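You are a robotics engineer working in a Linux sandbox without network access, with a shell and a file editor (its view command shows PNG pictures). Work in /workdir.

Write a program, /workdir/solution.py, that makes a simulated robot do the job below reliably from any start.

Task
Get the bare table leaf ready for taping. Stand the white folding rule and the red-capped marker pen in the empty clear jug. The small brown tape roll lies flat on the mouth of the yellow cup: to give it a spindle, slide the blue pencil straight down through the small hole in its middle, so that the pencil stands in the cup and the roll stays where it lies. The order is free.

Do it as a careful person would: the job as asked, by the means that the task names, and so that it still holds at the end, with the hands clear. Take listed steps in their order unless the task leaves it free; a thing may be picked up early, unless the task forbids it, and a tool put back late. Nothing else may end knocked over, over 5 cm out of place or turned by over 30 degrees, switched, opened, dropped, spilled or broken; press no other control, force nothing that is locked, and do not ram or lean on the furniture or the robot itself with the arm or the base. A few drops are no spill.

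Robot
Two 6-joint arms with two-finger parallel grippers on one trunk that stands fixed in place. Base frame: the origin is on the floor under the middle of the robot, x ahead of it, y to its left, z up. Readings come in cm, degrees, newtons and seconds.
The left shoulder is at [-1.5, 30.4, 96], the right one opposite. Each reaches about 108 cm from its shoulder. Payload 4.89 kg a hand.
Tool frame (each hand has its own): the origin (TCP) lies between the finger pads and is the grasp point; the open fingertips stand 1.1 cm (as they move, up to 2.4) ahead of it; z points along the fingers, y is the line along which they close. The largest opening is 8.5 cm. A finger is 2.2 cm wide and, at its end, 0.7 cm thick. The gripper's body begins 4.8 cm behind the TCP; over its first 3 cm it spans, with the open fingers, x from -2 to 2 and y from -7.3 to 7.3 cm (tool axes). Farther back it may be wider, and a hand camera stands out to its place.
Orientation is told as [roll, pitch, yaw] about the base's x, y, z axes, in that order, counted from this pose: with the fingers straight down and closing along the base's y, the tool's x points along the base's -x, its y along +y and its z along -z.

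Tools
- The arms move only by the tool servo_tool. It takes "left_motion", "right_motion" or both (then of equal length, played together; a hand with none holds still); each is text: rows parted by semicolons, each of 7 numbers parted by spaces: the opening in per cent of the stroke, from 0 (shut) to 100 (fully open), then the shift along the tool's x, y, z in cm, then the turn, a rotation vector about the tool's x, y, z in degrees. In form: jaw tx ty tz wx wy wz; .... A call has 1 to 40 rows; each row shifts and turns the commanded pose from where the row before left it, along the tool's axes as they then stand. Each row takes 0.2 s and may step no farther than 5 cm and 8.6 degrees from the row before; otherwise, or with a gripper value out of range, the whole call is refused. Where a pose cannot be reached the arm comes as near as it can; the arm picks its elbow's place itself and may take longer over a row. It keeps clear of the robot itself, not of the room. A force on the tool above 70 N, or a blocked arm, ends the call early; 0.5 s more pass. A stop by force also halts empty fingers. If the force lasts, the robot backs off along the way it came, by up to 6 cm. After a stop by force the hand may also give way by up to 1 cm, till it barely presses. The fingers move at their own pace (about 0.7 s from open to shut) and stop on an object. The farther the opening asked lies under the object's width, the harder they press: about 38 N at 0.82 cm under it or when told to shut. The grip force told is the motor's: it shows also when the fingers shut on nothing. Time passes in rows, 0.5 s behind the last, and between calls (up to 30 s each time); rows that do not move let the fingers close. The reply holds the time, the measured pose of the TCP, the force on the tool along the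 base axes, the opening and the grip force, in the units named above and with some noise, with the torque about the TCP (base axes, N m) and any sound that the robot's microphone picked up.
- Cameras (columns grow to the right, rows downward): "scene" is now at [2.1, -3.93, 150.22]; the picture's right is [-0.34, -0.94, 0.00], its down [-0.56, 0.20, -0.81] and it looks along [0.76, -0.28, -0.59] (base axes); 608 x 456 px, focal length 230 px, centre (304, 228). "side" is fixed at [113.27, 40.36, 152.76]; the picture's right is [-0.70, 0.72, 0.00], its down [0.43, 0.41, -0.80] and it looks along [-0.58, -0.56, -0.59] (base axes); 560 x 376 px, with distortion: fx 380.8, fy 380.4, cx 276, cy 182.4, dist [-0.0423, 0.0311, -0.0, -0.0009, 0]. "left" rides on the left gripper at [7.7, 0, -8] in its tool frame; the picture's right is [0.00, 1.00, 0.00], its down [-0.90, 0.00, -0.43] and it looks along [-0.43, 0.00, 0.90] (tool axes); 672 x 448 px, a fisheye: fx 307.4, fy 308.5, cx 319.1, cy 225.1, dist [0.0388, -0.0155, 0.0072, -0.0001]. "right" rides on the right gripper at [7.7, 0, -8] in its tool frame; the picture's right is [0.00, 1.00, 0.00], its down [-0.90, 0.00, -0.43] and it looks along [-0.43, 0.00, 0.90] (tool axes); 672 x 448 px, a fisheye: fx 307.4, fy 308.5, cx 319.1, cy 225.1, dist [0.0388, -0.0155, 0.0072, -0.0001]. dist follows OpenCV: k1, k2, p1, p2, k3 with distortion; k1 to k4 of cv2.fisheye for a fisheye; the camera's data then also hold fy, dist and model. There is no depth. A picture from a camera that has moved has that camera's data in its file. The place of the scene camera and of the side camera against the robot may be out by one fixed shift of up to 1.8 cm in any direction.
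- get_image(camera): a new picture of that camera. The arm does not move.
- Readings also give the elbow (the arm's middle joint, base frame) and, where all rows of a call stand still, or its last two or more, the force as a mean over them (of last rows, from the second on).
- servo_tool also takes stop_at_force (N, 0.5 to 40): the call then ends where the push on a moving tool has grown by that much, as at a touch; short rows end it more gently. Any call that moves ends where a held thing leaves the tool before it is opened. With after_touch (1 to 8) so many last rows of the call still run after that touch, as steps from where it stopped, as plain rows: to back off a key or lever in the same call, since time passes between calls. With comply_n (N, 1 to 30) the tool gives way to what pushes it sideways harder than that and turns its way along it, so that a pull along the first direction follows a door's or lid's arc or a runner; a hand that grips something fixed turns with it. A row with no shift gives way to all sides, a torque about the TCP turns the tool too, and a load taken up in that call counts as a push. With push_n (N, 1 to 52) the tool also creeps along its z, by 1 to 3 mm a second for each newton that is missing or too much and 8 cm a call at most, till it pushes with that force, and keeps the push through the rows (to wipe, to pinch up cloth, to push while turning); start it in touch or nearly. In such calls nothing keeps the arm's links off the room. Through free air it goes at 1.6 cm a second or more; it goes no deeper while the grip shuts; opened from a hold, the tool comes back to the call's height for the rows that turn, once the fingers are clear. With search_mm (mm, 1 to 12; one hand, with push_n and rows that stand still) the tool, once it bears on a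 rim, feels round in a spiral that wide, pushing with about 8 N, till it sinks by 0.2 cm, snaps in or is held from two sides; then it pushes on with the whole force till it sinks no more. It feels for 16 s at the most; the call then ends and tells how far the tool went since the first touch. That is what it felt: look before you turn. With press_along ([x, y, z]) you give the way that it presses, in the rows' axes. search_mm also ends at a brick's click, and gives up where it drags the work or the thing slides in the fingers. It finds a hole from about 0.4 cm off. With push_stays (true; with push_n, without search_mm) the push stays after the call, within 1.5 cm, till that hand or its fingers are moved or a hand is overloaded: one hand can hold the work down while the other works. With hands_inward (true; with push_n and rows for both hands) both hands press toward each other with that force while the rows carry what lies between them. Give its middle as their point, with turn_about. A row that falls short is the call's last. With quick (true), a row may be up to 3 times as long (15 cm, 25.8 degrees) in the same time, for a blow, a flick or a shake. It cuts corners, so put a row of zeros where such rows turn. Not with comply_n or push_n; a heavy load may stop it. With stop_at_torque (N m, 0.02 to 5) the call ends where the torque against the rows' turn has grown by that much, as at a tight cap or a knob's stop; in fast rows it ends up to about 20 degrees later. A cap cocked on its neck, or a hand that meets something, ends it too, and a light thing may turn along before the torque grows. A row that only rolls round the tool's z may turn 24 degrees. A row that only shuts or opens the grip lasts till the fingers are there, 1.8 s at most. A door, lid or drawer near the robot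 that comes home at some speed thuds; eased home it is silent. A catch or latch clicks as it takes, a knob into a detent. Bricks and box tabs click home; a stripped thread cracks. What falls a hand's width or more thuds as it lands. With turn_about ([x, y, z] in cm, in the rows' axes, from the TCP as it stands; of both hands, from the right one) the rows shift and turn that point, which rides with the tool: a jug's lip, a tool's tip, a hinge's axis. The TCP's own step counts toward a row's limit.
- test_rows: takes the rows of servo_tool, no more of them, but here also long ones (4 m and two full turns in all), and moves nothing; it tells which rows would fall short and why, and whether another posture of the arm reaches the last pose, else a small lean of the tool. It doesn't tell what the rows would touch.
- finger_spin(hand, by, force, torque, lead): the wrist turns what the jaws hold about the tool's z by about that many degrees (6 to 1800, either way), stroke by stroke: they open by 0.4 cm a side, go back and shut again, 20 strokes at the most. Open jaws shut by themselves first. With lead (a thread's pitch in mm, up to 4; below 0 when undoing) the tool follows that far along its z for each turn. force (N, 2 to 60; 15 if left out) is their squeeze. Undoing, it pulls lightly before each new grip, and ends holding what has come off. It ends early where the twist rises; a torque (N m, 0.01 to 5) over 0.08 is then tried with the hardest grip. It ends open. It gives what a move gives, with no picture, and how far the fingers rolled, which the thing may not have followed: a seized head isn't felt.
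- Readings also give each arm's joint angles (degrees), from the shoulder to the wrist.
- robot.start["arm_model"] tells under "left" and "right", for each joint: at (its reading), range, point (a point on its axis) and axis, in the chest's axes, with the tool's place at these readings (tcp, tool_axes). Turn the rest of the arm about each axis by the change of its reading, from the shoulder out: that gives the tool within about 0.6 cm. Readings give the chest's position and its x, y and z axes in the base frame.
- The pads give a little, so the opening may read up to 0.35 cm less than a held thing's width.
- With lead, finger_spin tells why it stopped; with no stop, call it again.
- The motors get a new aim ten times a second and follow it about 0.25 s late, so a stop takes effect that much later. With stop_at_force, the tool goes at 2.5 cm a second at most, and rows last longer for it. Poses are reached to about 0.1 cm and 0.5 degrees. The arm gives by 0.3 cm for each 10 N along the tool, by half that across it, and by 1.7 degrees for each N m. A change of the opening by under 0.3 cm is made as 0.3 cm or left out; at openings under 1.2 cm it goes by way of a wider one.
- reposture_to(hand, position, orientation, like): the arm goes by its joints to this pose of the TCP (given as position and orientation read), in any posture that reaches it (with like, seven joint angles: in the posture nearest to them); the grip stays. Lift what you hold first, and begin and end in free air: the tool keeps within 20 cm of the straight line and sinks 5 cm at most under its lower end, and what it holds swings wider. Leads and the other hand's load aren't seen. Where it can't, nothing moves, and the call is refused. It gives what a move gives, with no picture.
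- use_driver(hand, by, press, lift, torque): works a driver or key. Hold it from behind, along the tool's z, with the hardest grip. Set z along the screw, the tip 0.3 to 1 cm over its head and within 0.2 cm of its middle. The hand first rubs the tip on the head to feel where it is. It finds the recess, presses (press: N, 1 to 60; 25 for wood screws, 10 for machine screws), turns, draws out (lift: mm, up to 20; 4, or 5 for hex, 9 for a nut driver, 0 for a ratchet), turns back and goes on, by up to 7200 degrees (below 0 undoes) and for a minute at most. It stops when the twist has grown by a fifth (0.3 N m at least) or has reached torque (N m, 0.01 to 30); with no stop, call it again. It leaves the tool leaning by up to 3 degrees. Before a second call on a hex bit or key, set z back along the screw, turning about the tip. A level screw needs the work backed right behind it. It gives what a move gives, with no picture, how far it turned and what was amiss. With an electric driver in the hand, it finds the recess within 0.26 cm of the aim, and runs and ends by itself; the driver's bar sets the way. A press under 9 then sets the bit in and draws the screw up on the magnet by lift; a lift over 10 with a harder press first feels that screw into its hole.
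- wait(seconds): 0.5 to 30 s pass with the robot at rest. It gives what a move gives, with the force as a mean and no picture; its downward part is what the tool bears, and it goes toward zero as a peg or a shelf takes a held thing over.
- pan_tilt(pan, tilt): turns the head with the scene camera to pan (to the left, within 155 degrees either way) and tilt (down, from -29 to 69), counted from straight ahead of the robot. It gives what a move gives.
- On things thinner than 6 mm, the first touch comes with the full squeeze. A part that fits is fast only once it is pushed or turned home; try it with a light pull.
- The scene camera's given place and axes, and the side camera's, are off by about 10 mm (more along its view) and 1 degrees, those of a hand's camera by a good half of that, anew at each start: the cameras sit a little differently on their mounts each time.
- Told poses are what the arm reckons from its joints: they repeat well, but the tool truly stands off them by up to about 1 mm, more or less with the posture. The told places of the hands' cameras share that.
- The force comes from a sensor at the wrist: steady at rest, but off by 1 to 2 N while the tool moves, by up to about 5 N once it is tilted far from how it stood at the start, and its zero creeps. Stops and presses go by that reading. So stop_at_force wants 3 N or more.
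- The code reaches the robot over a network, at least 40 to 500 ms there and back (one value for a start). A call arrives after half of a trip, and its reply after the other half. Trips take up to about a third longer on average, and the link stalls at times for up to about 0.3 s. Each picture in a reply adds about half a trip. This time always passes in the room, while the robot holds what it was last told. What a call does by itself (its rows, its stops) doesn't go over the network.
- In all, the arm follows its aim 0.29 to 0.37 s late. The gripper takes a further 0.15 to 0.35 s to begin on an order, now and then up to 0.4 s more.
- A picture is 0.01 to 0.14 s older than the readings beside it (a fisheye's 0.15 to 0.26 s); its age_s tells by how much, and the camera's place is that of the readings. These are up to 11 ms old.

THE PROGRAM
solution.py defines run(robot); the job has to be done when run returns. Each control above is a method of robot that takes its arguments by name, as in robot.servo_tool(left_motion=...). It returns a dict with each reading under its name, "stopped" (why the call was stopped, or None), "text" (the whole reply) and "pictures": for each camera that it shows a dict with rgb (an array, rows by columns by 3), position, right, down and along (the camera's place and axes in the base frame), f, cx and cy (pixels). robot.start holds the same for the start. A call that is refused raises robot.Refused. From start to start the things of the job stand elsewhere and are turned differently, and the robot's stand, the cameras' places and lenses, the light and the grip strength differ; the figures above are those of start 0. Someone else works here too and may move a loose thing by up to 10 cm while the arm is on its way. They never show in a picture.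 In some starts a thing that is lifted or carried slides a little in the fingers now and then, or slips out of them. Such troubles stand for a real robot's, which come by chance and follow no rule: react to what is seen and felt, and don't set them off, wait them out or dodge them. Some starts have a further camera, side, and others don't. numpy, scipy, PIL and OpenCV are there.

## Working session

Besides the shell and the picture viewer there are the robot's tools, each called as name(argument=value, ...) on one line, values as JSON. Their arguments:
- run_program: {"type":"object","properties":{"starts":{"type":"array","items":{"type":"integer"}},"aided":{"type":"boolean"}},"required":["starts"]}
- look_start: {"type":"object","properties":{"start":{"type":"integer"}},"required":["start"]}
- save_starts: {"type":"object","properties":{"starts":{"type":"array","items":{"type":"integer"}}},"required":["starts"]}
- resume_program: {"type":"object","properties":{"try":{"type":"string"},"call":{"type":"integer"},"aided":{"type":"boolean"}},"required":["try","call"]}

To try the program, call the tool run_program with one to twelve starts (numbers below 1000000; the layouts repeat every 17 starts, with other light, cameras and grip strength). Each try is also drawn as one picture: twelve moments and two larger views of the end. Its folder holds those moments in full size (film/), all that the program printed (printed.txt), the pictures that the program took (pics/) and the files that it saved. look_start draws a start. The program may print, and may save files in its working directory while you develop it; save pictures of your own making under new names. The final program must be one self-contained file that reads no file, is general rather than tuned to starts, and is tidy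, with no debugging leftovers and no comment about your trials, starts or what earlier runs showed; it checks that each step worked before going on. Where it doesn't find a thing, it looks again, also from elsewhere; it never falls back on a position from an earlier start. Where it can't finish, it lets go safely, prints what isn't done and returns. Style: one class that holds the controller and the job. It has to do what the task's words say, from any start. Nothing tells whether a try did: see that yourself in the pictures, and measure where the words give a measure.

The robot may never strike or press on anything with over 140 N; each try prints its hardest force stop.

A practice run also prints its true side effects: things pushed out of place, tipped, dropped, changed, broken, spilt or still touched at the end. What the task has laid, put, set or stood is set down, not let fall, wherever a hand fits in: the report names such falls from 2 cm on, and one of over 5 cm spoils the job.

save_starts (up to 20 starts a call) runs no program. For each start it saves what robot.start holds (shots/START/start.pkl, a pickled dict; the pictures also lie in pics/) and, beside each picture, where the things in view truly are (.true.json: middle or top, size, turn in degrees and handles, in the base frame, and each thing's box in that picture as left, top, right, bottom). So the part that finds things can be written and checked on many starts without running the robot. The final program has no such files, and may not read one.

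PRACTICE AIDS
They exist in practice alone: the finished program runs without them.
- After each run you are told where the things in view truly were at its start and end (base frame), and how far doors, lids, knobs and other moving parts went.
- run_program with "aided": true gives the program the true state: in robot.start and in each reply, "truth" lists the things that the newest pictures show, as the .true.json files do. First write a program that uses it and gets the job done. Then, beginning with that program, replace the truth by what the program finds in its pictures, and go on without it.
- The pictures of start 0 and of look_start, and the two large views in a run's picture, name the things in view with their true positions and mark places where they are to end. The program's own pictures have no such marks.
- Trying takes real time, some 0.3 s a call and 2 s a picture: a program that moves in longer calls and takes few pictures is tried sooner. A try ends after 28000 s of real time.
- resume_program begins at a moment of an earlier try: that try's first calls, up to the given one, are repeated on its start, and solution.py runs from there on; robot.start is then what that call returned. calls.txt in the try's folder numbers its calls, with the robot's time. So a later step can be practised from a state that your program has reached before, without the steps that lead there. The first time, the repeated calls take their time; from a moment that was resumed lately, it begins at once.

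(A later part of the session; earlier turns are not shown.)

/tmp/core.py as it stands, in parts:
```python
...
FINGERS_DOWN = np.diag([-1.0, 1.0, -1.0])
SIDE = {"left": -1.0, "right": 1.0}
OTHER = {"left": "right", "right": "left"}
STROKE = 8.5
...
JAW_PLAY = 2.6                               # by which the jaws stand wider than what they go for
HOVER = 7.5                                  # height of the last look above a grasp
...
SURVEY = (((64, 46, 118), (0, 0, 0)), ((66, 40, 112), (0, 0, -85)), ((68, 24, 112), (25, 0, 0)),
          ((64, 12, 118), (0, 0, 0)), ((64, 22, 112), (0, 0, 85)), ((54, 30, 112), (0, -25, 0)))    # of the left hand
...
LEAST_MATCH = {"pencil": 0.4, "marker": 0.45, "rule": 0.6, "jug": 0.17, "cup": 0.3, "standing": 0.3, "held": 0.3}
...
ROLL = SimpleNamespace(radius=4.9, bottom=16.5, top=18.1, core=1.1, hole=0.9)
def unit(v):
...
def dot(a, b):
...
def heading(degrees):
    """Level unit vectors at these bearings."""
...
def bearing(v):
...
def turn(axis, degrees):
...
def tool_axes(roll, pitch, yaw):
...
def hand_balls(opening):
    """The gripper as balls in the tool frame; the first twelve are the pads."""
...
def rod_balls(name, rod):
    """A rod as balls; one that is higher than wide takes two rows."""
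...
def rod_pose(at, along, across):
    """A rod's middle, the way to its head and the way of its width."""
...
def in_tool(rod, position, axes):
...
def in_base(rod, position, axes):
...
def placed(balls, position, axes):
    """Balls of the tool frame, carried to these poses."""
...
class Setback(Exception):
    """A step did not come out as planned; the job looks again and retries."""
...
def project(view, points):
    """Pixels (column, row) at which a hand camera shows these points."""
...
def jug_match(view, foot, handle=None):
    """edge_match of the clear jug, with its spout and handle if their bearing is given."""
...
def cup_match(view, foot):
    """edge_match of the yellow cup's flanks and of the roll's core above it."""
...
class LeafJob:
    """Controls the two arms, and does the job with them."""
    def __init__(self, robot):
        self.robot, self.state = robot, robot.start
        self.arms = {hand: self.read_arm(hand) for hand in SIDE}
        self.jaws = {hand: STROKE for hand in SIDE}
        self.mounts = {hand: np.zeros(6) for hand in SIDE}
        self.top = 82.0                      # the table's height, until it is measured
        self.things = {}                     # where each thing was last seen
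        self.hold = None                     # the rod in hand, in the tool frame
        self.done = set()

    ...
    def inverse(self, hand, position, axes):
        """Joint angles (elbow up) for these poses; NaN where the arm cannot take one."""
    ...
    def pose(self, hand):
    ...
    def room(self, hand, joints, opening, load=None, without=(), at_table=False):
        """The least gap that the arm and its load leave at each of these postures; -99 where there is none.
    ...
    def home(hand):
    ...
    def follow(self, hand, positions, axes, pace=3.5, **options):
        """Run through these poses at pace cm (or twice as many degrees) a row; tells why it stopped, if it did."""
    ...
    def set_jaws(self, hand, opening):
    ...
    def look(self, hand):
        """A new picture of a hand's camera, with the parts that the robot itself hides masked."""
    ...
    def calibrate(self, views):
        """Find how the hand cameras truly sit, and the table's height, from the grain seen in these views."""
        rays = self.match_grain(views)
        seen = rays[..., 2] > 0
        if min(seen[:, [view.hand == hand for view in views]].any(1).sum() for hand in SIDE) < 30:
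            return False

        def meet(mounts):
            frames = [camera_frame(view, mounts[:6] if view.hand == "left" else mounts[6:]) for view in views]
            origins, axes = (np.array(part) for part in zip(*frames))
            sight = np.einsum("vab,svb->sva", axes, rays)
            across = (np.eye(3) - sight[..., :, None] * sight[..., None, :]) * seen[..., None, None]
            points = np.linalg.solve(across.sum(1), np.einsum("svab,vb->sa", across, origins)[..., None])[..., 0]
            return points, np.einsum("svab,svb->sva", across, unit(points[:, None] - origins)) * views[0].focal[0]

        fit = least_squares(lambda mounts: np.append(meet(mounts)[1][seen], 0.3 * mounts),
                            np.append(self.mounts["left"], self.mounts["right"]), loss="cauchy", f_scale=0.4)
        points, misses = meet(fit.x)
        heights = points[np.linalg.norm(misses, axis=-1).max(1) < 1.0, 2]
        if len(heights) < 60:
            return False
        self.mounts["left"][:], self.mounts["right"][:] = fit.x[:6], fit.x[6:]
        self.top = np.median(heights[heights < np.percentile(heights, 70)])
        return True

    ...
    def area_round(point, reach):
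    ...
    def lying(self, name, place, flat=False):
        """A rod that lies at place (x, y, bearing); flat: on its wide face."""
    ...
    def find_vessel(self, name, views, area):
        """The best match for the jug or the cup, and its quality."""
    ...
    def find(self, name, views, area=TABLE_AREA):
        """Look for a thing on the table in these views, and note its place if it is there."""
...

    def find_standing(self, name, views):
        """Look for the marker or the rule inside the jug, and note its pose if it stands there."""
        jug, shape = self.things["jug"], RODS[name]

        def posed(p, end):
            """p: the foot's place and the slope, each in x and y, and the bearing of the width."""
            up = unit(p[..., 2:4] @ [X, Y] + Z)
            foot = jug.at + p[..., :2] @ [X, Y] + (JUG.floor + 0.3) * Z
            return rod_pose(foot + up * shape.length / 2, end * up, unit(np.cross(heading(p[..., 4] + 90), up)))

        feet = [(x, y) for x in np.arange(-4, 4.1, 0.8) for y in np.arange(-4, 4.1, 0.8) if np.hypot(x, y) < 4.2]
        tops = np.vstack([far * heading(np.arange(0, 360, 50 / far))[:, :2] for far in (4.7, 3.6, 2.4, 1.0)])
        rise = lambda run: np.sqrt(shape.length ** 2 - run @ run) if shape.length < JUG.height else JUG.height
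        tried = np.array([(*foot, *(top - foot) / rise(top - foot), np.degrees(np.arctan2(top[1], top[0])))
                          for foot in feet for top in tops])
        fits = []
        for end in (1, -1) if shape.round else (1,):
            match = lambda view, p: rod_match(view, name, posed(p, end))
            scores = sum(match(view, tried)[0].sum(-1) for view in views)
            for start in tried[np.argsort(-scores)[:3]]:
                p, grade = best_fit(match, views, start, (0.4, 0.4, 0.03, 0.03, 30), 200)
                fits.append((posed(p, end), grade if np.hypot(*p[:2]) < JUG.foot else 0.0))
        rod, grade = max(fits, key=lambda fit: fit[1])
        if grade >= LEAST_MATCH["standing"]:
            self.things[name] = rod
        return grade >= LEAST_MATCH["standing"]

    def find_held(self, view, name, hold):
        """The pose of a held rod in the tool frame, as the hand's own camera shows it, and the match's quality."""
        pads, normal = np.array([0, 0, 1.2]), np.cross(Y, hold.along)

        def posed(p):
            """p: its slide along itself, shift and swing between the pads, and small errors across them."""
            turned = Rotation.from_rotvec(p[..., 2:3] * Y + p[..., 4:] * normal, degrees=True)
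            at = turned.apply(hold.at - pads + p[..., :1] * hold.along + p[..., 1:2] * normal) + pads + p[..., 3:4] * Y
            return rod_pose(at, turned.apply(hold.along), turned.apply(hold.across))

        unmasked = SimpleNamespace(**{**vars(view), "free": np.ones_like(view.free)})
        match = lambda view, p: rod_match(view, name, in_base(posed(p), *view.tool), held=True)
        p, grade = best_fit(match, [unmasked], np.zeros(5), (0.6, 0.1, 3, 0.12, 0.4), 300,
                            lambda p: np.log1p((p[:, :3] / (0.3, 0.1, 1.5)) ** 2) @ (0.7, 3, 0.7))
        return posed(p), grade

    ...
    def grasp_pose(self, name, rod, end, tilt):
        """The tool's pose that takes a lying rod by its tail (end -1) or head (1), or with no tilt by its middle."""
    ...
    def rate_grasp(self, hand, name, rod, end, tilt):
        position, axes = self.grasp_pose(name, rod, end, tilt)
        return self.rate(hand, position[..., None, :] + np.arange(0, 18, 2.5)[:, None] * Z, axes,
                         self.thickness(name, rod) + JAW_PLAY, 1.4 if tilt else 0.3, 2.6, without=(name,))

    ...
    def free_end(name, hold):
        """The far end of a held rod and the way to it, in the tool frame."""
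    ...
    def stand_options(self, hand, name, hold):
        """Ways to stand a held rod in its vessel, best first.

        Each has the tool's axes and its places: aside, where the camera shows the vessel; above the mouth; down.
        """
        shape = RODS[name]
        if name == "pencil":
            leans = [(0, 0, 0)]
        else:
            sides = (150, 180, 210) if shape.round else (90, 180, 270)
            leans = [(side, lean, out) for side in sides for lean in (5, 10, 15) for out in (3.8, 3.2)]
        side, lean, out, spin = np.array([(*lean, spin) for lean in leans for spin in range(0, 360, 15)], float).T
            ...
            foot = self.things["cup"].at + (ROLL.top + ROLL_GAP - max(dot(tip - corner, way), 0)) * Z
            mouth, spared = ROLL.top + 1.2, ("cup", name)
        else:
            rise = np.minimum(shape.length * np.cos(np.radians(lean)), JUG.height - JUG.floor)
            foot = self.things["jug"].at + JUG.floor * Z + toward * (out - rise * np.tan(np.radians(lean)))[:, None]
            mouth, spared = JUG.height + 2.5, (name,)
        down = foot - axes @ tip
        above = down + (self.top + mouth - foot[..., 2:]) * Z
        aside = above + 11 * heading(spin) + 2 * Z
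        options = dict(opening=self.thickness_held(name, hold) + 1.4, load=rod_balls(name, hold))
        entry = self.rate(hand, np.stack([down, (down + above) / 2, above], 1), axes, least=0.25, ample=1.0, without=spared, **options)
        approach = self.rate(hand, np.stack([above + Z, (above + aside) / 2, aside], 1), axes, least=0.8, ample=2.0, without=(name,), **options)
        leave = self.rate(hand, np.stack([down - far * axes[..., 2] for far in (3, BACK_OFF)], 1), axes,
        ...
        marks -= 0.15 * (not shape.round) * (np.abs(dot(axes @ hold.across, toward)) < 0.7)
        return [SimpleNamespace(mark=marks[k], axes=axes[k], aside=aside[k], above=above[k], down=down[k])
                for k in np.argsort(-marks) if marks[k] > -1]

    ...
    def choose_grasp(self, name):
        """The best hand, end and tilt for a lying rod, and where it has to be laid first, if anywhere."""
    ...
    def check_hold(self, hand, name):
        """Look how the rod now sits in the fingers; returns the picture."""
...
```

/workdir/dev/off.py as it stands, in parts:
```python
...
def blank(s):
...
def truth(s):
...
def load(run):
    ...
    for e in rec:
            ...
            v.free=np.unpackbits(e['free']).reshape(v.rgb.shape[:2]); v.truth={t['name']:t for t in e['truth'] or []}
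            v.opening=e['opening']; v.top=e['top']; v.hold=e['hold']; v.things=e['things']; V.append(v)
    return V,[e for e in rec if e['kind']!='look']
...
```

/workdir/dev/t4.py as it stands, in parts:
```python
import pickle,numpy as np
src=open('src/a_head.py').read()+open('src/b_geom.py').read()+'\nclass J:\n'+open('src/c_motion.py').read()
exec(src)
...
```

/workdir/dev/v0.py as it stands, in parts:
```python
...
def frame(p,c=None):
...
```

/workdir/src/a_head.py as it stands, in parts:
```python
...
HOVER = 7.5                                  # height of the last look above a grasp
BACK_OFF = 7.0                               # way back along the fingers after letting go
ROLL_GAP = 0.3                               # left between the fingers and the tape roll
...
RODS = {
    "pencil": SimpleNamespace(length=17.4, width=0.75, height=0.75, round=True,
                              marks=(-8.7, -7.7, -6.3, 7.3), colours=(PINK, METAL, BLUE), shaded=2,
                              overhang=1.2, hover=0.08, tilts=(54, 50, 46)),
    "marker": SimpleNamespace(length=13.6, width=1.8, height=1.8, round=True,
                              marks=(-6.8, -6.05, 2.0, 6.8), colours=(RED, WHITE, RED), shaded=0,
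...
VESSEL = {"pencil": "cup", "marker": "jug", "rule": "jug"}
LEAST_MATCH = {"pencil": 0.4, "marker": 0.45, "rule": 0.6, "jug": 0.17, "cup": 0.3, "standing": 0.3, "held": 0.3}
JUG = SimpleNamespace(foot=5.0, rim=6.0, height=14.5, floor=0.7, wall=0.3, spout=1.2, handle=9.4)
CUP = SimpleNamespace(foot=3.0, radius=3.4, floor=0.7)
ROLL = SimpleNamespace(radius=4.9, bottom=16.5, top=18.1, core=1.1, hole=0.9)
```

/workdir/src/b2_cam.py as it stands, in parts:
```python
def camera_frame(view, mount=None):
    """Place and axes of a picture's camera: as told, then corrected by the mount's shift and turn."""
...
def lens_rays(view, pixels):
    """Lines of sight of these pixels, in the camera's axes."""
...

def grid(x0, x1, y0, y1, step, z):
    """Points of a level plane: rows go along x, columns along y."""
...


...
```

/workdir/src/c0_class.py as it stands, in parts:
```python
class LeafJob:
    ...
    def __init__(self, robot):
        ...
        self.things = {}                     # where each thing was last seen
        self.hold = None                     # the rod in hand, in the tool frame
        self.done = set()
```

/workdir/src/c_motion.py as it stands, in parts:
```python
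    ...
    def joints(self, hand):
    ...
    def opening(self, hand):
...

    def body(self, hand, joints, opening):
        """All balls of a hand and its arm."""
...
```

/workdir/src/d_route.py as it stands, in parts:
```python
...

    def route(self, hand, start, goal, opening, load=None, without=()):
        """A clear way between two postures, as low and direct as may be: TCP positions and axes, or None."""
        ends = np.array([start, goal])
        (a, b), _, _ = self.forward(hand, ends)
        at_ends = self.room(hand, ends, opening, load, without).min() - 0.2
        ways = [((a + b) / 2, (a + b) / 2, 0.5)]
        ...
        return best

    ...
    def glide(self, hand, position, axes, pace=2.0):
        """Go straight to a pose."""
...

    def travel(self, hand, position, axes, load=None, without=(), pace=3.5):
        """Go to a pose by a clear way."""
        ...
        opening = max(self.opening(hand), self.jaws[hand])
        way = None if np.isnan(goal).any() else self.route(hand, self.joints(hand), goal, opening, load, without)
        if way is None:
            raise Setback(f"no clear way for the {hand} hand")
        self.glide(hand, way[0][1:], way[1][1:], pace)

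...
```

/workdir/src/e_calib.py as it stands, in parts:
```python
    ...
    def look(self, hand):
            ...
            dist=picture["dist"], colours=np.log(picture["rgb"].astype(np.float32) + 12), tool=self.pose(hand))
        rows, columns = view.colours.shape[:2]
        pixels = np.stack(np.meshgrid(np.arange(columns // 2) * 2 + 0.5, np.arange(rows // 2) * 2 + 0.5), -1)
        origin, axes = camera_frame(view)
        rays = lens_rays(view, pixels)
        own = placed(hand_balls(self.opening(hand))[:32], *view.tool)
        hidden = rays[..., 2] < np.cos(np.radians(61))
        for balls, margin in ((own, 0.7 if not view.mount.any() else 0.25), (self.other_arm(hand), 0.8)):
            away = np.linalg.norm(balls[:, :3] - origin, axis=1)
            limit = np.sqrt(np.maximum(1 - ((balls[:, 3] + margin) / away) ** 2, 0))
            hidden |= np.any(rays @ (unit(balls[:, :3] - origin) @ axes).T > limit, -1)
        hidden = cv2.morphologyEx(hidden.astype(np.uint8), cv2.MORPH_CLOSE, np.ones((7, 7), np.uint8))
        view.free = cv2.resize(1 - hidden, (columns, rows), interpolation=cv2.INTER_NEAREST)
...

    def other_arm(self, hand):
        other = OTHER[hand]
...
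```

View /workdir/start0/pics/000_side.png

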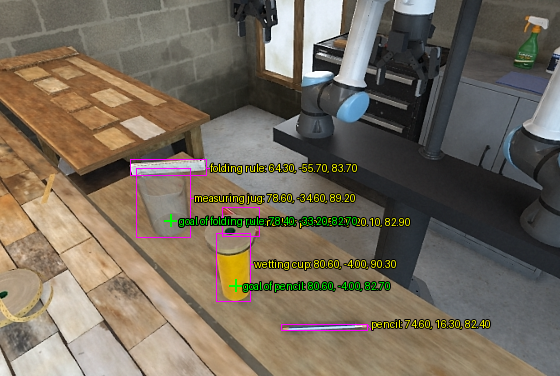

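```bash
cd /workdir; cp -r src /tmp/src_v1; python3 - <<'E'
import re
def sub(f,a,b,n=1):
    s=open(f).read(); assert s.count(a)>=1,(f,a); open(f,'w').write(s.replace(a,b) if n==0 else s.replace(a,b,n))
sub('src/a_head.py','floor=0.7, wall','floor=0.35, wall')
sub('src/a_head.py','radius=3.4, floor=0.7','radius=3.4, floor=0.4')
sub('src/a_head.py','''BACK_OFF = 7.0 ''','''CLEAR = 21.0                                 # height at which a thing passes over all the others
BACK_OFF = 7.0 ''')
# masks
sub('src/b2_cam.py','''def grid(''','''def hide(view, balls, margin):
    """Mask the part of a picture that these balls cover."""
    origin, axes = camera_frame(view)
    away = np.linalg.norm(balls[:, :3] - origin, axis=1)
    limit = np.sqrt(np.maximum(1 - ((balls[:, 3] + margin) / away) ** 2, 0))
    hidden = np.any(view.rays @ (unit(balls[:, :3] - origin) @ axes).T > limit, -1).astype(np.uint8)
    hidden = cv2.morphologyEx(hidden, cv2.MORPH_CLOSE, np.ones((7, 7), np.uint8))
    view.free &= cv2.resize(1 - hidden, view.free.shape[::-1], interpolation=cv2.INTER_NEAREST)


def grid(''')
s=open('src/e_calib.py').read()
a=s.index('        rows, columns = view.colours'); b=s.index('    def other_arm')
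s=s[:a]+'''        rows, columns = view.colours.shape[:2]
        view.rays = lens_rays(view, np.stack(np.meshgrid(np.arange(0.5, columns, 2), np.arange(0.5, rows, 2)), -1))
        view.free = cv2.resize(np.uint8(view.rays[..., 2] > np.cos(np.radians(61))), (columns, rows))
        if self.carries(hand):
            self.check_hold(view)
            hide(view, placed(self.load(hand), *view.tool), 0.35)
        hide(view, placed(hand_balls(self.opening(hand))[:32], *view.tool), 0.25 if view.mount.any() else 0.7)
        hide(view, self.other_arm(hand), 0.8)
        return view

'''+s[b:]
open('src/e_calib.py','w').write(s)
sub('src/c0_class.py','''self.hold = None                     # the rod in hand, in the tool frame''','''self.held = None                     # the hand that holds a rod, the rod's name and its pose in the tool frame''')
sub('src/c_motion.py','''    def body(''','''    def carries(self, hand):
        return self.held is not None and self.held.hand == hand

    def load(self, hand):
        """The balls of what a hand holds, in its tool frame."""
        return rod_balls(self.held.name, self.held.rod) if self.carries(hand) else None

    def body(''')
sub('src/d_route.py','''def travel(self, hand, position, axes, load=None, without=(), pace=3.5):''','''def travel(self, hand, position, axes):''')
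sub('src/d_route.py','''        way = None if np.isnan(goal).any() else self.route(hand, self.joints(hand), goal, opening, load, without)''','''        way = None if np.isnan(goal).any() else self.route(hand, self.joints(hand), goal, opening)''')
sub('src/d_route.py','''        self.glide(hand, way[0][1:], way[1][1:], pace)''','''        self.glide(hand, way[0][1:], way[1][1:], 2.5 if self.carries(hand) else 3.5)''')
sub('src/d_route.py','''def route(self, hand, start, goal, opening, load=None, without=()):''','''def route(self, hand, start, goal, opening):''')
sub('src/d_route.py','''        ends = np.array([start, goal])
''','''        ends, load = np.array([start, goal]), self.load(hand)
''')
sub('src/d_route.py','''opening, load, without).min()''','''opening, load).min()''',0)
E
cat > /tmp/vis.py <<'E'
import sys; sys.path.insert(0,'/workdir/dev')
from off import *
# share of the vessel outline in view for candidate look-down poses
V=pickle.load(open('/workdir/runs/008_start2/rec.pkl','rb'))
v0=[e for e in V if e['kind']=='look'][0]['view']
cam=np.array([7.7,0,-8.]); C=np.column_stack([[0,1,0],[-.9,0,-.43],[-.43,0,.9]]); u,_,vt=np.linalg.svd(C); C=u@vt
def view(p,R,op,load):
    v=SimpleNamespace(**v0); v.told_at=p+R@cam; v.told_axes=R@C; v.mount=np.zeros(6); v.colours=np.zeros((448,672,3),np.float32)
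    v.rays=lens_rays(v,np.stack(np.meshgrid(np.arange(.5,672,2),np.arange(.5,448,2)),-1)); v.free=cv2.resize(np.uint8(v.rays[...,2]>np.cos(np.radians(61))),(672,448))
    hide(v,placed(load,p,R),.35); hide(v,placed(hand_balls(op)[:32],p,R),.25); return v
j=blank(0); T=truth(0); j.things={k:T[k] for k in('jug','cup')}
for name in RODS:
    rod=j.lying(name,np.array([60,-50.,90])); hold=in_tool(rod,*j.grasp_pose(name,rod,-1,RODS[name].tilts[0]))
    op=j.stand_options('right',name,hold); ves=j.things[VESSEL[name]].at
    for back,beta in ((11,0),(5,20),(5,30),(8,30),(4,40),(0,40)):
        r=[]
        for o in op[:60:6]:
            toward=unit((o.axes@cam)*(X+Y)); R=o.axes@turn(Y,np.float64(beta)); v=view(o.above+back*toward+Z,R,1.7,rod_balls(name,hold))
            f=lambda at:(jug_match(v,at[None]) if name!='pencil' else cup_match(v,at[None]))[1].sum()
            r.append((f(ves),min(f(ves+10*heading(np.float64(a))) for a in range(0,360,45)),(R@j.free_end(name,hold)[1])[2]))
        print(name,back,beta,np.min(r,0),np.median(r,0))
E
python3 /tmp/vis.py
```

```text
pencil 11 0 [10. 10. -1.] [10. 17. -1.]
pencil 5 20 [ 0.    6.   -0.94] [ 0.   15.5  -0.94]
pencil 5 30 [ 0.    0.   -0.87] [ 0.    2.5  -0.87]
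pencil 8 30 [ 0.    0.   -0.87] [ 0.    2.5  -0.87]
pencil 4 40 [ 0.    0.   -0.77] [ 0.    1.5  -0.77]
pencil 0 40 [ 0.    0.   -0.77] [ 0.    0.   -0.77]
marker 11 0 [81. 37. -1.] [83.   44.5  -0.98]
marker 5 20 [72.   40.   -0.91] [76.   50.   -0.87]
marker 5 30 [59.   15.   -0.82] [67.5  33.   -0.77]
marker 8 30 [60.    4.   -0.82] [63.   14.5  -0.77]
marker 4 40 [32.    4.   -0.71] [35.    6.   -0.64]
marker 0 40 [38.   21.   -0.71] [42.   42.   -0.64]
rule 11 0 [62. 17. -1.] [67.5  18.5  -0.98]
rule 5 20 [56.   31.   -0.94] [58.   37.5  -0.93]
rule 5 30 [50.   23.   -0.86] [50.   40.   -0.85]
rule 8 30 [41.   22.   -0.86] [48.   35.   -0.85]
rule 4 40 [32.   19.   -0.76] [47.   27.   -0.75]
rule 0 40 [30.   21.   -0.76] [49.   38.   -0.75]
```

```bash
cd /workdir; python3 - <<'E'
s=open('/tmp/vis.py').read()
a=s.index('    for back,beta')
s=s[:a]+'''    for back,side,beta in ((11,0,0),(8,8,0),(5,8,10),(5,8,20),(0,8,20),(0,8,30),(0,11,20),(-4,8,30)):
        r=[]
        for o in op[:60:6]:
            toward=unit((o.axes@cam)*(X+Y)); R=o.axes@turn(Y,np.float64(beta)); v=view(o.above+back*toward+side*np.cross(Z,toward)+Z,R,1.7,rod_balls(name,hold))
            f=lambda at:(jug_match(v,at[None]) if name!='pencil' else cup_match(v,at[None]))[1].sum()
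            r.append((f(ves),np.mean([f(ves+8*heading(np.float64(a))) for a in range(0,360,45)])))
        print(name,back,side,beta,np.min(r,0),np.median(r,0))
        im=cv2.cvtColor(v.free*150,cv2.COLOR_GRAY2BGR)
        for z,rad in (((0,5),(14.5,6)) if name!='pencil' else ((0,3),(18.1,1.1),(18.1,4.9))):
            cv2.polylines(im,[project(v,ves+z*Z+rad*heading(np.arange(0,360,10.))).astype(np.int32)],True,(0,255,255),3)
        cv2.putText(im,f'{name} {back} {side} {beta}',(10,430),0,1.5,(0,255,0),3); ims.append(cv2.resize(im,None,fx=.25,fy=.25,interpolation=cv2.INTER_AREA))
cv2.imwrite('/tmp/a.png',np.vstack([np.hstack(ims[i:i+8]) for i in (0,8,16)]))
'''
s=s.replace('for name in RODS:','ims=[]\nfor name in RODS:')
open('/tmp/vis.py','w').write(s)
E
python3 /tmp/vis.py
```

```text
pencil 11 0 0 [10.   31.62] [10.   33.44]
pencil 8 8 0 [40. 32.] [40. 32.]
pencil 5 8 10 [40. 30.] [40.   30.31]
pencil 5 8 20 [30.   28.88] [30.   29.44]
pencil 0 8 20 [30.   27.75] [30.   28.38]
pencil 0 8 30 [30.   26.88] [30.   27.25]
pencil 0 11 20 [30.   33.75] [30.   34.38]
pencil -4 8 30 [30.   24.62] [30.   24.94]
marker 11 0 0 [81.  70.5] [83.   73.25]
marker 8 8 0 [83.   76.88] [91.5 82. ]
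marker 5 8 10 [78.  77.5] [86.   82.75]
marker 5 8 20 [74.   78.38] [77.   81.62]
marker 0 8 20 [80.   73.88] [88.5  78.06]
marker 0 8 30 [75.   73.62] [78.   77.69]
marker 0 11 20 [100.    77.62] [100.    82.44]
marker -4 8 30 [79.   74.62] [82.   75.94]
rule 11 0 0 [62.   54.25] [67.5 55.5]
rule 8 8 0 [42.   52.88] [58.   58.62]
rule 5 8 10 [59.   61.25] [73.  68.5]
rule 5 8 20 [54.   67.62] [69.5  75.62]
rule 0 8 20 [57.   62.25] [73.   66.62]
rule 0 8 30 [53. 70.] [68.   73.25]
rule 0 11 20 [77. 66.] [100.    70.31]
rule -4 8 30 [52.   63.12] [66.5  67.56]
```

View /tmp/a.png

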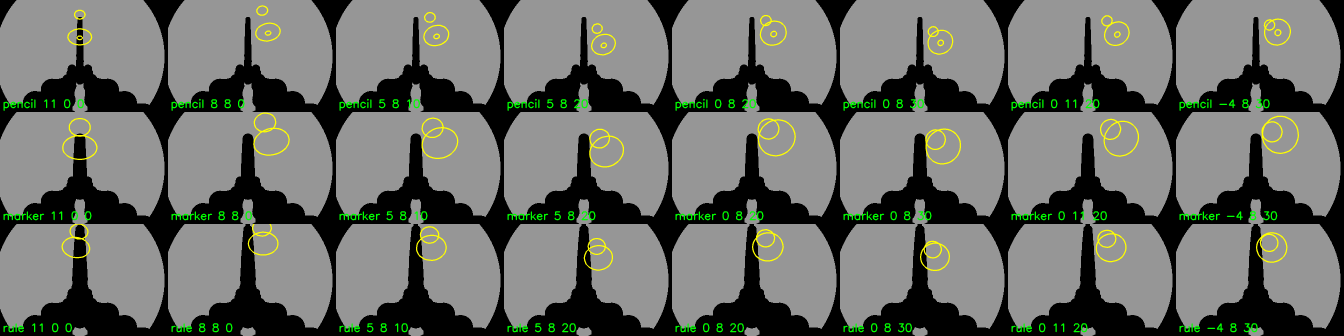

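```bash
cd /workdir; cat > src/h_handle.py <<'E'

    # ------------------------------------------------------------------ looking round

    def go_home(self, hand):
        position, axes = self.pose(hand)
        if np.linalg.norm(position - self.home(hand)) > 2 or np.trace(axes @ FINGERS_DOWN) < 2.9:
            self.travel(hand, self.home(hand), FINGERS_DOWN)

    def look_from(self, hand, position, axes):
        """A list with the picture from this pose, or an empty one if the hand cannot go there."""
        if self.carries(OTHER[hand]):
            return []
        self.go_home(OTHER[hand])
        if not self.carries(hand):
            self.jaws[hand] = STROKE
        if self.room(hand, self.inverse(hand, position, axes), self.jaws[hand], self.load(hand)) < 2:
            return []
        self.travel(hand, position, axes)
        return [self.look(hand)]

    def look_down_on(self, point, yaws, count=3):
        """Up to count pictures of a place on the table, with the hand at these yaws. A held rod is kept beside it."""
        hand, views = self.held.hand if self.held else "left" if point[1] > 0 else "right", []
        for yaw in yaws:
            axes = tool_axes(0, 0, yaw)
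            shift = 5 * axes[:, 0] + 32 * Z
            if self.held:
                beside = 11 * axes[:, 1] * np.sign(dot(axes[:, 1], self.middle - point))
                shift = beside - 2 * axes[:, 0] + (CLEAR + self.free_end(self.held.name, self.held.rod)[0][2]) * Z
            if len(views) < count:
                views += self.look_from(hand, point * (X + Y) + self.top * Z + shift, axes)
        return views

    def survey(self):
        """Look over the whole table with both hands, each time from a little elsewhere, and find what is on it."""
        shift, self.surveys = 3 * heading(130.0 * self.surveys) * (self.surveys > 0), self.surveys + 1
        views = [view for hand, s in SIDE.items() for position, angles in SURVEY
                 for view in self.look_from(hand, np.multiply(position, (1, -s, 1)) + shift,
                                            tool_axes(*np.multiply(angles, (-s, 1, -s))))]
        if self.middle is None and not self.calibrate(views):
            raise Setback("the hand cameras could not be calibrated")
        for name in ("jug", "cup", *RODS):
            if name not in self.done:
                self.find(name, views)

    def search(self, name, views=()):
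        """Find a thing again round its last place, with more pictures; if it is not there, it is forgotten."""
        last = self.things[name].at
        views = [*views, *self.look_down_on(last, (-75, 75, 0, -130, 130), 2)]
        if not self.find(name, views, self.area_round(last, 26 if name in RODS else 15)):
            del self.things[name]
            raise Setback(f"the {name} is not where it was")
        for rod in self.done if name == "jug" else ():
            if VESSEL[rod] == "jug" and not self.find_standing(rod, views):
                self.things[rod].at = self.things[rod].at + self.things["jug"].at - last

    # ------------------------------------------------------------------ handling

    def lower(self, hand, position, axes, feel=0.0, force=5.0):
        """Go down to a pose, the last stretch creeping to feel beyond it; tells how far short a touch ended it."""
        way = unit(position - self.pose(hand)[0])
        stopped = self.follow(hand, position - feel * way, axes, 0.5, stop_at_force=force)
        if feel and not stopped:
            stopped = self.follow(hand, position + feel * way, axes, 0.07, stop_at_force=3.0)
        return dot(position - self.pose(hand)[0], way), stopped

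    def rise(self, hand, height):
        """Go straight up to this height above the table."""
        position, axes = self.pose(hand)
        if position[2] < self.top + height:
            self.glide(hand, position * (X + Y) + (self.top + height) * Z, axes, 1.5)

    def take(self, hand, name, end, tilt):
        """Grasp a lying rod and lift it a little; False if it no longer lies as planned."""
        expected, shape = self.things[name], RODS[name]
        thickness = self.thickness(name, expected)
        self.go_home(OTHER[hand])
        self.jaws[hand] = thickness + JAW_PLAY
        position, axes = self.grasp_pose(name, expected, end, tilt)
        self.travel(hand, position + HOVER * Z, axes)
        if not self.find(name, [self.look(hand)], self.area_round(expected.at, 24)):
            self.search(name)
            return False
        rod = self.things[name]
        if not shape.round and dot(rod.along, expected.along) < 0:
            rod.along = -rod.along
        if np.linalg.norm(rod.at - expected.at) > 1.0 or dot(rod.along, expected.along) < 0.995:
            return False
        position, axes = self.grasp_pose(name, rod, end, tilt)
        self.glide(hand, position + (shape.height + 1) * Z, axes, 1.5)
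        short, touched = self.lower(hand, position, axes, feel=0.5 * (shape.hover < 0.15))
        if short > 0.6:
            raise Setback(f"the fingers met something at the {name}")
        if shape.hover < 0.15:
            self.glide(hand, position + (short + shape.hover if touched else 0) * Z, axes)
        self.set_jaws(hand, 0.0)
        del self.things[name]
        if abs(self.opening(hand) - thickness) > 0.45:
            raise Setback(f"the fingers missed the {name}")
        hold = in_tool(rod, *self.pose(hand))
        self.held = SimpleNamespace(hand=hand, name=name, origin=self.pose(hand),
                                    rod=rod_pose(hold.at * (X + Z), unit(hold.along * (X + Z)), hold.across))
        self.rise(hand, HOVER if tilt else 5.0)
        self.look(hand)
        return True

    def grip_lost(self):
        return self.opening(self.held.hand) < RODS[self.held.name].width - 0.5

    def check_hold(self, view):
        """Note how the rod sits in the fingers in this picture."""
        if self.grip_lost():
            raise Setback(f"the {self.held.name} has slipped out")
        rod, grade = self.find_held(view, self.held.name, self.held.rod)
        if grade >= LEAST_MATCH["held"]:
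            self.held.rod = rod

    def let_go(self):
        """Open the fingers and draw them back."""
        held, self.held = self.held, None
        position, axes = self.pose(held.hand)
        self.things[held.name] = in_base(held.rod, position, axes)
        self.set_jaws(held.hand, self.opening(held.hand) + 1.6)
        self.glide(held.hand, position - BACK_OFF * axes[:, 2], axes, 0.8)

    def lay(self, position, axes):
        """Set the held rod down on the table, with the hand at this pose."""
        hand, name = self.held.hand, self.held.name
        self.travel(hand, position + 4 * Z, axes)
        self.lower(hand, position, axes, feel=0.3)
        if self.grip_lost():
            raise Setback(f"the {name} has slipped out")
        self.let_go()
        rod = self.things[name]
        self.things[name] = self.lying(name, np.append(rod.at[:2], bearing(rod.along)), abs(rod.across[2]) > 0.7)

    def pick(self, name):
        """Take a rod by an end, first laying it better where that is needed."""
        for _ in range(6):
            hand, end, tilt, place = self.choose_grasp(name)
            if self.take(hand, name, end, tilt):
                if place is None:
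                    return self.rise(hand, CLEAR)
                self.lay(*self.grasp_pose(name, place, end, tilt))
        raise Setback(f"the {name} could not be taken")

    def near_stands(self, reluctance):
        """The ways to stand the held rod, best first, with a mark off for each degree that a joint has to turn."""
        hand = self.held.hand
        options = self.stand_options(hand, self.held.name, self.held.rod)
        if not options:
            raise Setback(f"there is no way to stand the {self.held.name} as it is held")
        for option in options:
            option.joints = self.inverse(hand, option.above, option.axes)
            option.mark -= reluctance * np.abs(option.joints - self.joints(hand)).max()
        return sorted(options, key=lambda option: -option.mark)[:12]

    def line_up(self):
        """Bring the held rod over its vessel by sight; returns the pose to lower it to, or None if the vessel is gone."""
        hand, name = self.held.hand, self.held.name
        vessel = self.things[VESSEL[name]]
        for reluctance in (0.002, 0.02, 0.02, 0.02, 0.02):
            option = next((option for option in self.near_stands(reluctance)
                           if self.route(hand, self.joints(hand), option.joints, self.opening(hand))), None)
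            if option is None:
                break
            self.travel(hand, option.above, option.axes)
            tip, place = self.free_end(name, self.held.rod)[0], vessel.at
            if not self.still_there(VESSEL[name], [self.look(hand)]) and name == "pencil":
                return None
            off = option.axes @ (self.free_end(name, self.held.rod)[0] - tip) - (vessel.at - place)
            if np.linalg.norm(off[:2]) < (0.15 if name == "pencil" else 0.6):
                return option.down - off * (X + Y), option.axes
        raise Setback(f"the {name} could not be lined up")

    def stand(self):
        """Carry the held rod to its vessel, lower it in and let go."""
        hand, name = self.held.hand, self.held.name
        vessel = VESSEL[name]
        for _ in range(4):
            yaw = bearing(-self.near_stands(0.001)[0].axes[:, 0])
            views = self.look_down_on(self.things[vessel].at, yaw * np.array([1, 0.7, 0.3, 0]), 1)
            if not self.still_there(vessel, views):
                self.search(vessel, views)
            down = self.line_up()
            if down is not None:
                above = self.pose(hand)
                short, _ = self.lower(hand, *down, feel=0.0 if name == "pencil" else 0.6, force=3.5)
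                self.look(hand)
                if short < 1.6:
                    return self.let_go()
                self.glide(hand, *above, 1.0)
        raise Setback(f"the {name} would not go into the {vessel}")

    # ------------------------------------------------------------------ the job

    def in_place(self, name):
        """Look from above whether a rod stands in its vessel."""
        vessel = VESSEL[name]
        views = self.look_down_on(self.things[vessel].at, (-75, 0, 75, -130, 130))
        if not self.still_there(vessel, views):
            self.search(vessel, views)
        self.things.pop(name, None)
        if self.see_pencil_in_roll(views) if name == "pencil" else self.find_standing(name, views):
            self.done.add(name)
        return name in self.done

    def clear_hands(self):
        """Put back what is still held, and raise the open hands."""
        if self.held and not self.grip_lost():
            self.rise(self.held.hand, self.pose(self.held.hand)[0][2] - self.top + 3)
            self.lay(*self.held.origin)
        self.held = None
        for hand in SIDE:
            if self.jaws[hand] == 0:
                self.set_jaws(hand, min(self.opening(hand) + JAW_PLAY, STROKE))
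            self.rise(hand, CLEAR + 8)

    def put_in(self, name):
        """One attempt to get a rod from wherever it is into its vessel."""
        self.clear_hands()
        if not {name, "jug", "cup"} <= self.things.keys():
            self.survey()
        for vessel in ("jug", "cup"):
            if vessel not in self.things:
                raise Setback(f"the {vessel} is nowhere to be seen")
        if name in self.things:
            self.pick(name)
            self.stand()
        if not self.in_place(name):
            raise Setback(f"the {name} does not show in the {VESSEL[name]}")

    def attempt(self, step, *arguments, times=5):
        for _ in range(times):
            try:
                return step(*arguments)
            except (Setback, self.robot.Refused) as setback:
                print(f"Setback: {setback}.")

    def run(self):
        for name in RODS:
            self.attempt(self.put_in, name)
        self.attempt(self.clear_hands)
        for hand in SIDE:
            self.attempt(self.go_home, hand)
        for name in RODS.keys() - self.done:
            print(f"Not done: the {name} does not stand in the {VESSEL[name]}.")
E
python3 - <<'E'
def sub(f,a,b,n=1):
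    s=open(f).read(); assert s.count(a)>=1,(f,a); open(f,'w').write(s.replace(a,b) if n==0 else s.replace(a,b,n))
sub('src/c0_class.py','''        self.things = {} ''','''        self.middle = None                   # the table's middle, once it is measured
        self.surveys = 0
        self.things = {} ''')
sub('src/e_calib.py','''        heights = points[np.linalg.norm(misses, axis=-1).max(1) < 1.0, 2]
        if len(heights) < 60:
            return False''','''        points = points[np.linalg.norm(misses, axis=-1).max(1) < 1.0]
        heights = points[:, 2]
        if len(heights) < 60:
            return False''')
sub('src/e_calib.py','''70)])
''','''70)])
        self.middle = np.median(points[np.abs(heights - self.top) < 0.25], 0)
''')
sub('src/e_calib.py','*view.tool), 0.35)','*view.tool), 0.15)')
sub('src/f_find.py','''    def find_standing(''','''    def still_there(self, name, views):
        """Whether these views show a vessel where it was last seen; if so, its place is refined."""
        last = self.things[name]
        vessel, grade = self.find_vessel(name, views, self.area_round(last.at, 12))
        if grade < LEAST_MATCH[name] or np.linalg.norm(vessel.at - last.at) > 1.0:
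            return False
        last.at = vessel.at
        return True

    def see_pencil_in_roll(self, views):
        """Whether the pencil's pink end shows inside the roll's hole."""
        middle = self.things["cup"].at + (ROLL.top - 0.5) * Z
        spots = middle + np.concatenate([far * heading(np.arange(0, 360, 30.0)) for far in (0.15, 0.35, 0.55)])
        return True

    def find_standing(''')
sub('src/f_find.py','''        unmasked = SimpleNamespace(**{**vars(view), "free": np.ones_like(view.free)})
''','')
sub('src/f_find.py','[unmasked]','[view]')
s=open('src/g_plan.py').read()
s=s.replace('''        Each has the tool's axes and its places: aside, where the camera shows the vessel; above the mouth; down.''','''        Each has the tool's axes and its places with the rod above the mouth and down in the vessel.''')
s=s.replace('''        aside = above + 11 * heading(spin) + 2 * Z
''','')
s=s.replace('np.stack([above + Z, (above + aside) / 2, aside], 1)','np.stack([above + Z, above + 3 * Z], 1)')
s=s.replace('aside=aside[k], ','')
s=s.replace('np.arange(0, 18, 2.5)[:, None] * Z','np.arange(0, CLEAR, 2.5)[:, None] * Z')
open('src/g_plan.py','w').write(s)
sub('src/d_route.py','''        at_ends = self.room(hand, ends, opening, load).min() - 0.2
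''','''        at_ends = self.room(hand, ends, opening, load).min() - 0.2
        if at_ends < -1.0:
            return None
''')
sub('src/d_route.py','''        self.glide(hand, way[0][1:], way[1][1:], 2.5 if self.carries(hand) else 3.5)''','''        self.glide(hand, np.vstack([way[0][1:-1], position]), np.concatenate([way[1][1:-1], axes[None]]),
                   2.5 if self.carries(hand) else 3.5)''')
E
cat > dev/tail.py <<'E'


import pickle, functools, traceback
def run(robot):
    L=open('log.txt','w'); rec=[]; last={}; notes=[]
    TN={'marker pen':'marker','folding rule':'rule','pencil':'pencil','measuring jug':'jug','wetting cup':'cup','small tape roll':'roll'}
    np.set_printoptions(precision=2,suppress=True,linewidth=200)
    def say(*a): print('%6.1f'%job.state['clock'],*a,file=L,flush=True)
    class Spy:
        start=robot.start; Refused=robot.Refused
        def __getattr__(s,k):
            def call(**kw):
                r=getattr(robot,k)(**kw); last['n']=last.get('n',0)+1
                if k=='get_image':
                    last['pic']=r['pictures'][kw['camera']]; last['truth']=r.get('truth')
                    for t in r.get('truth') or []:
                        n=TN.get(t['name'])
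                        if n is None: continue
                        if job.held and job.held.name==n:
                            p,R=job.pose(job.held.hand); c=(np.array(t['centre'])-p)@R
                            o=last.get('in'+n)
                            if o is not None and np.linalg.norm(c-o)>0.25: say(f'   SLID [{last["n"]}]',n,o,'->',c); notes.append(f'slid {n} {np.linalg.norm(c-o):.1f}')
                            last['in'+n]=c; last.pop(n,None); continue
                        last.pop('in'+n,None); o=last.get(n)
                        d=0 if o is None else np.linalg.norm(np.subtract(o,t['centre']))
                        if o is None and last['n']>40 or d>0.25: say(f'   TRUTH [{last["n"]}]',n,o,'->',t['centre'],t.get('yaw'),t.get('tilt'))
                        if d>1.5 and n not in job.done: notes.append(f'moved {n} {d:.1f}')
                        last[n]=t['centre']
                elif r.get('stopped'):
                    st=r['stopped']; say('   STOP',st[:24] if 'as much as was asked' in st else st[:200],[r[h+'_contact_force'] for h in SIDE if h+'_motion' in kw])
                snd=[l for l in r['text'].split('\n') if 'sound' in l.lower() or 'heard' in l.lower()]
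                if snd: say(f'   SOUND [{last["n"]}]',snd)
                return r
            return call
    job=LeafJob(Spy())
    def short(v):
        if isinstance(v,SimpleNamespace): return 'view' if hasattr(v,'colours') else '{'+' '.join(f'{k}={short(x)}' for k,x in vars(v).items() if k in('at','along','handle','mark','down'))+'}'
        if isinstance(v,(list,tuple)): return '%d views'%len(v) if len(v) and hasattr(v[0],'colours') else '('+', '.join(map(short,v))+')'
        if isinstance(v,(float,np.floating)): return '%.2f'%v
        if isinstance(v,np.ndarray): return 'M' if v.ndim>1 else '['+' '.join('%.2f'%x for x in v)+']'
        return str(v)[:12]
    def wrap(k):
        f=getattr(job,k)
        def g(*a,**kw):
            n=last.get('n',0); before=pickle.loads(pickle.dumps(dict(held=job.held,things=job.things)))
            if k=='check_hold': a[0].index=len([e for e in rec if e['kind']=='look'])
            try: r=f(*a,**kw)
            except Setback as e: say(f'[{n}]',k,short(a),'SETBACK',e); raise
            if k=='check_hold': return r
            if k=='look':
                r.index=len([e for e in rec if e['kind']=='look'])
                rec.append(dict(kind='look',pic=last['pic'],truth=last['truth'],view={q:w for q,w in vars(r).items() if q not in('colours','free','rays')},free=np.packbits(r.free),opening=job.opening(a[0]),top=job.top,call=last['n'],**before))
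            elif k.startswith('find') or k.startswith('see') or k=='still_there':
                vs=[x for x in a if hasattr(x,'colours')]+[y for x in a if isinstance(x,list) for y in x]
                rec.append(dict(kind=k,args=[x for x in a if not hasattr(x,'colours') and not isinstance(x,list)],views=[v.index for v in vs],result=pickle.loads(pickle.dumps(r)),top=job.top,**before))
                if k!='still_there' or not r: say(f'[{n}]',k,*[x for x in a if isinstance(x,str)],'survey' if len(vs)>7 else [v.index for v in vs],'=',short(r))
            else: say(f'[{n}]',k,short(a),'=',short(r),*([job.opening(a[0])] if a and isinstance(a[0],str) and a[0] in SIDE else []))
            return r
        setattr(job,k,g)
    for k in dir(job):
        if k in ('look','check_hold','calibrate','choose_grasp','take','lower','let_go','lay','line_up','search','still_there','put_in','nudge') or k.startswith('find_') or k.startswith('see_'): wrap(k)
    try: job.run()
    except Exception: say(traceback.format_exc()); print(traceback.format_exc()[-300:])
    say('END calls',last['n'],sorted(job.done))
    if notes: print('; '.join(notes))
    pickle.dump(rec,open('rec.pkl','wb'))
E
sed -i "s/v.hold=e\['hold'\]/v.held=e.get('held'); v.call=e.get('call')/" dev/off.py
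bash dev/build.sh && python3 -m pyflakes /tmp/core.py; python3 -c "
import ast;ast.parse(open('/workdir/solution.py').read())"; grep -n "self.hold\b" /tmp/core.py
```

```text
python3.13: No module named pyflakes
```

run_program(starts=[0,1,3,4], aided=true)

```text
start 0: the program ran to its end; ended at 112 s after 51 calls; force stops 0; side effects: pencil is still touched; picture: runs/009_start0/film.png
truly, at the start (base frame, cm): marker pen middle [65.1, -20.1, 82.9], turned -91.0 degrees; measuring jug middle [78.6, -34.6, 89.2], turned -83.0 degrees; folding rule middle [64.3, -55.7, 83.7], turned -39.0 degrees; pencil middle [74.6, 16.3, 82.4], turned -44.0 degrees; wetting cup middle [80.6, -4.0, 90.3], turned 52.0 degrees
truly, at the end (base frame, cm): marker pen middle [65.1, -20.1, 82.9], turned -91.0 degrees; measuring jug middle [78.6, -34.6, 89.2], turned -83.0 degrees; folding rule middle [64.3, -55.7, 83.7], turned -39.0 degrees; pencil middle [74.6, 16.2, 101.1], turned -43.0 degrees; wetting cup middle [80.6, -4.0, 90.3], turned 52.0 degrees; small tape roll middle [80.6, -4.0, 99.3], turned 52.0 degrees; long veneer piece middle [100.6, 9.2, 82.1], turned 90.0 degrees; short veneer piece middle [101.3, 34.6, 82.1], turned 90.0 degrees
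    ~~~~~~~^^^^^^^^^^^^^^^^^^^^
  File "solution.py", line 330, in quality
    score, seen = sum(match(view, np.array([parameters], float)) for view in views)[:, 0]
                  ~~~~~~~~~~~~~~~~~~~~~~~~~~~~~~~~~~~~~~~~~~~~~~~~~~~~~~~~~~~~~~~~~^^^^^^
TypeError: 'int' object is not subscriptable

start 1: the program ran to its end; ended at 354 s after 152 calls; force stops 0; side effects: none; picture: runs/009_start1/film.png
truly, at the start (base frame, cm): marker pen middle [52.9, 3.0, 82.9], turned -73.0 degrees; measuring jug middle [71.6, -14.5, 89.2], turned 145.0 degrees; folding rule middle [74.7, -47.3, 83.7], turned 138.0 degrees; pencil middle [74.0, 37.9, 82.4], turned -144.0 degrees; wetting cup middle [56.6, 15.8, 90.3], turned -44.0 degrees; small tape roll middle [56.6, 15.8, 99.3], turned -44.0 degrees
truly, at the end (base frame, cm): marker pen middle [75.1, -17.1, 88.9], turned -34.0 degrees; measuring jug middle [71.6, -14.5, 89.2], turned 145.0 degrees; folding rule middle [68.8, -14.3, 94.2], turned 167.0 degrees; pencil middle [56.8, 15.7, 91.0], turned 132.0 degrees; wetting cup middle [56.6, 15.8, 90.3], turned -44.0 degrees; small tape roll middle [56.6, 15.8, 99.3], turned -44.0 degrees

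start 3: the program ran to its end; ended at 153 s after 67 calls; force stops 0; side effects: pencil is still touched; picture: runs/009_start3/film.png
truly, at the start (base frame, cm): marker pen middle [63.2, 24.2, 82.9], turned -95.0 degrees; measuring jug middle [75.8, -0.7, 89.2], turned 71.0 degrees; folding rule middle [57.9, -19.1, 83.7], turned 114.0 degrees; pencil middle [73.2, 50.3, 82.4], turned -148.0 degrees; wetting cup middle [82.8, 21.8, 90.3], turned 76.0 degrees
truly, at the end (base frame, cm): marker pen middle [63.2, 24.2, 82.9], turned -95.0 degrees; measuring jug middle [75.8, -0.7, 89.2], turned 71.0 degrees; folding rule middle [57.9, -19.1, 83.7], turned 114.0 degrees; pencil middle [72.7, 50.4, 101.0], turned -90.0 degrees; wetting cup middle [82.8, 21.8, 90.3], turned 76.0 degrees; short veneer piece middle [101.2, 45.9, 82.1], turned 90.0 degrees; small tape roll middle [82.8, 21.8, 99.3], turned 76.0 degrees; short veneer piece middle [109.6, 46.8, 82.1], turned 90.0 degrees
    ~~~~~~~^^^^^^^^^^^^^^^^^^^^
  File "solution.py", line 330, in quality
    score, seen = sum(match(view, np.array([parameters], float)) for view in views)[:, 0]
                  ~~~~~~~~~~~~~~~~~~~~~~~~~~~~~~~~~~~~~~~~~~~~~~~~~~~~~~~~~~~~~~~~~^^^^^^
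TypeError: 'int' object is not subscriptable

start 4: the program ran to its end; ended at 536 s after 222 calls; force stops 0; side effects: none; picture: runs/009_start4/film.png
truly, at the start (base frame, cm): marker pen middle [57.7, -7.3, 82.9], turned 117.0 degrees; measuring jug middle [71.4, -30.0, 89.2], turned 80.0 degrees; folding rule middle [59.5, -59.5, 83.7], turned 10.0 degrees; pencil middle [52.0, 29.8, 82.4], turned -117.0 degrees; wetting cup middle [59.9, 15.0, 90.3], turned -176.0 degrees; small tape roll middle [59.9, 15.0, 99.3], turned -176.0 degrees
truly, at the end (base frame, cm): marker pen middle [66.1, -11.3, 82.9], turned -120.0 degrees; measuring jug middle [71.0, -29.4, 89.2], turned 77.0 degrees; folding rule middle [71.7, -27.2, 94.2], turned -154.0 degrees; pencil middle [60.0, 14.9, 91.0], turned -173.0 degrees; wetting cup middle [59.9, 15.0, 90.3], turned -176.0 degrees; small tape roll middle [59.9, 15.0, 99.3], turned -176.0 degrees
Setback: no hand can take the marker where it lies.
Setback: no hand can take the marker where it lies.
Setback: no hand can take the marker where it lies.
Setback: no hand can take the marker where it lies.
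Setback: no hand can take the marker where it lies.
Not done: the marker does not stand in the jug.
```

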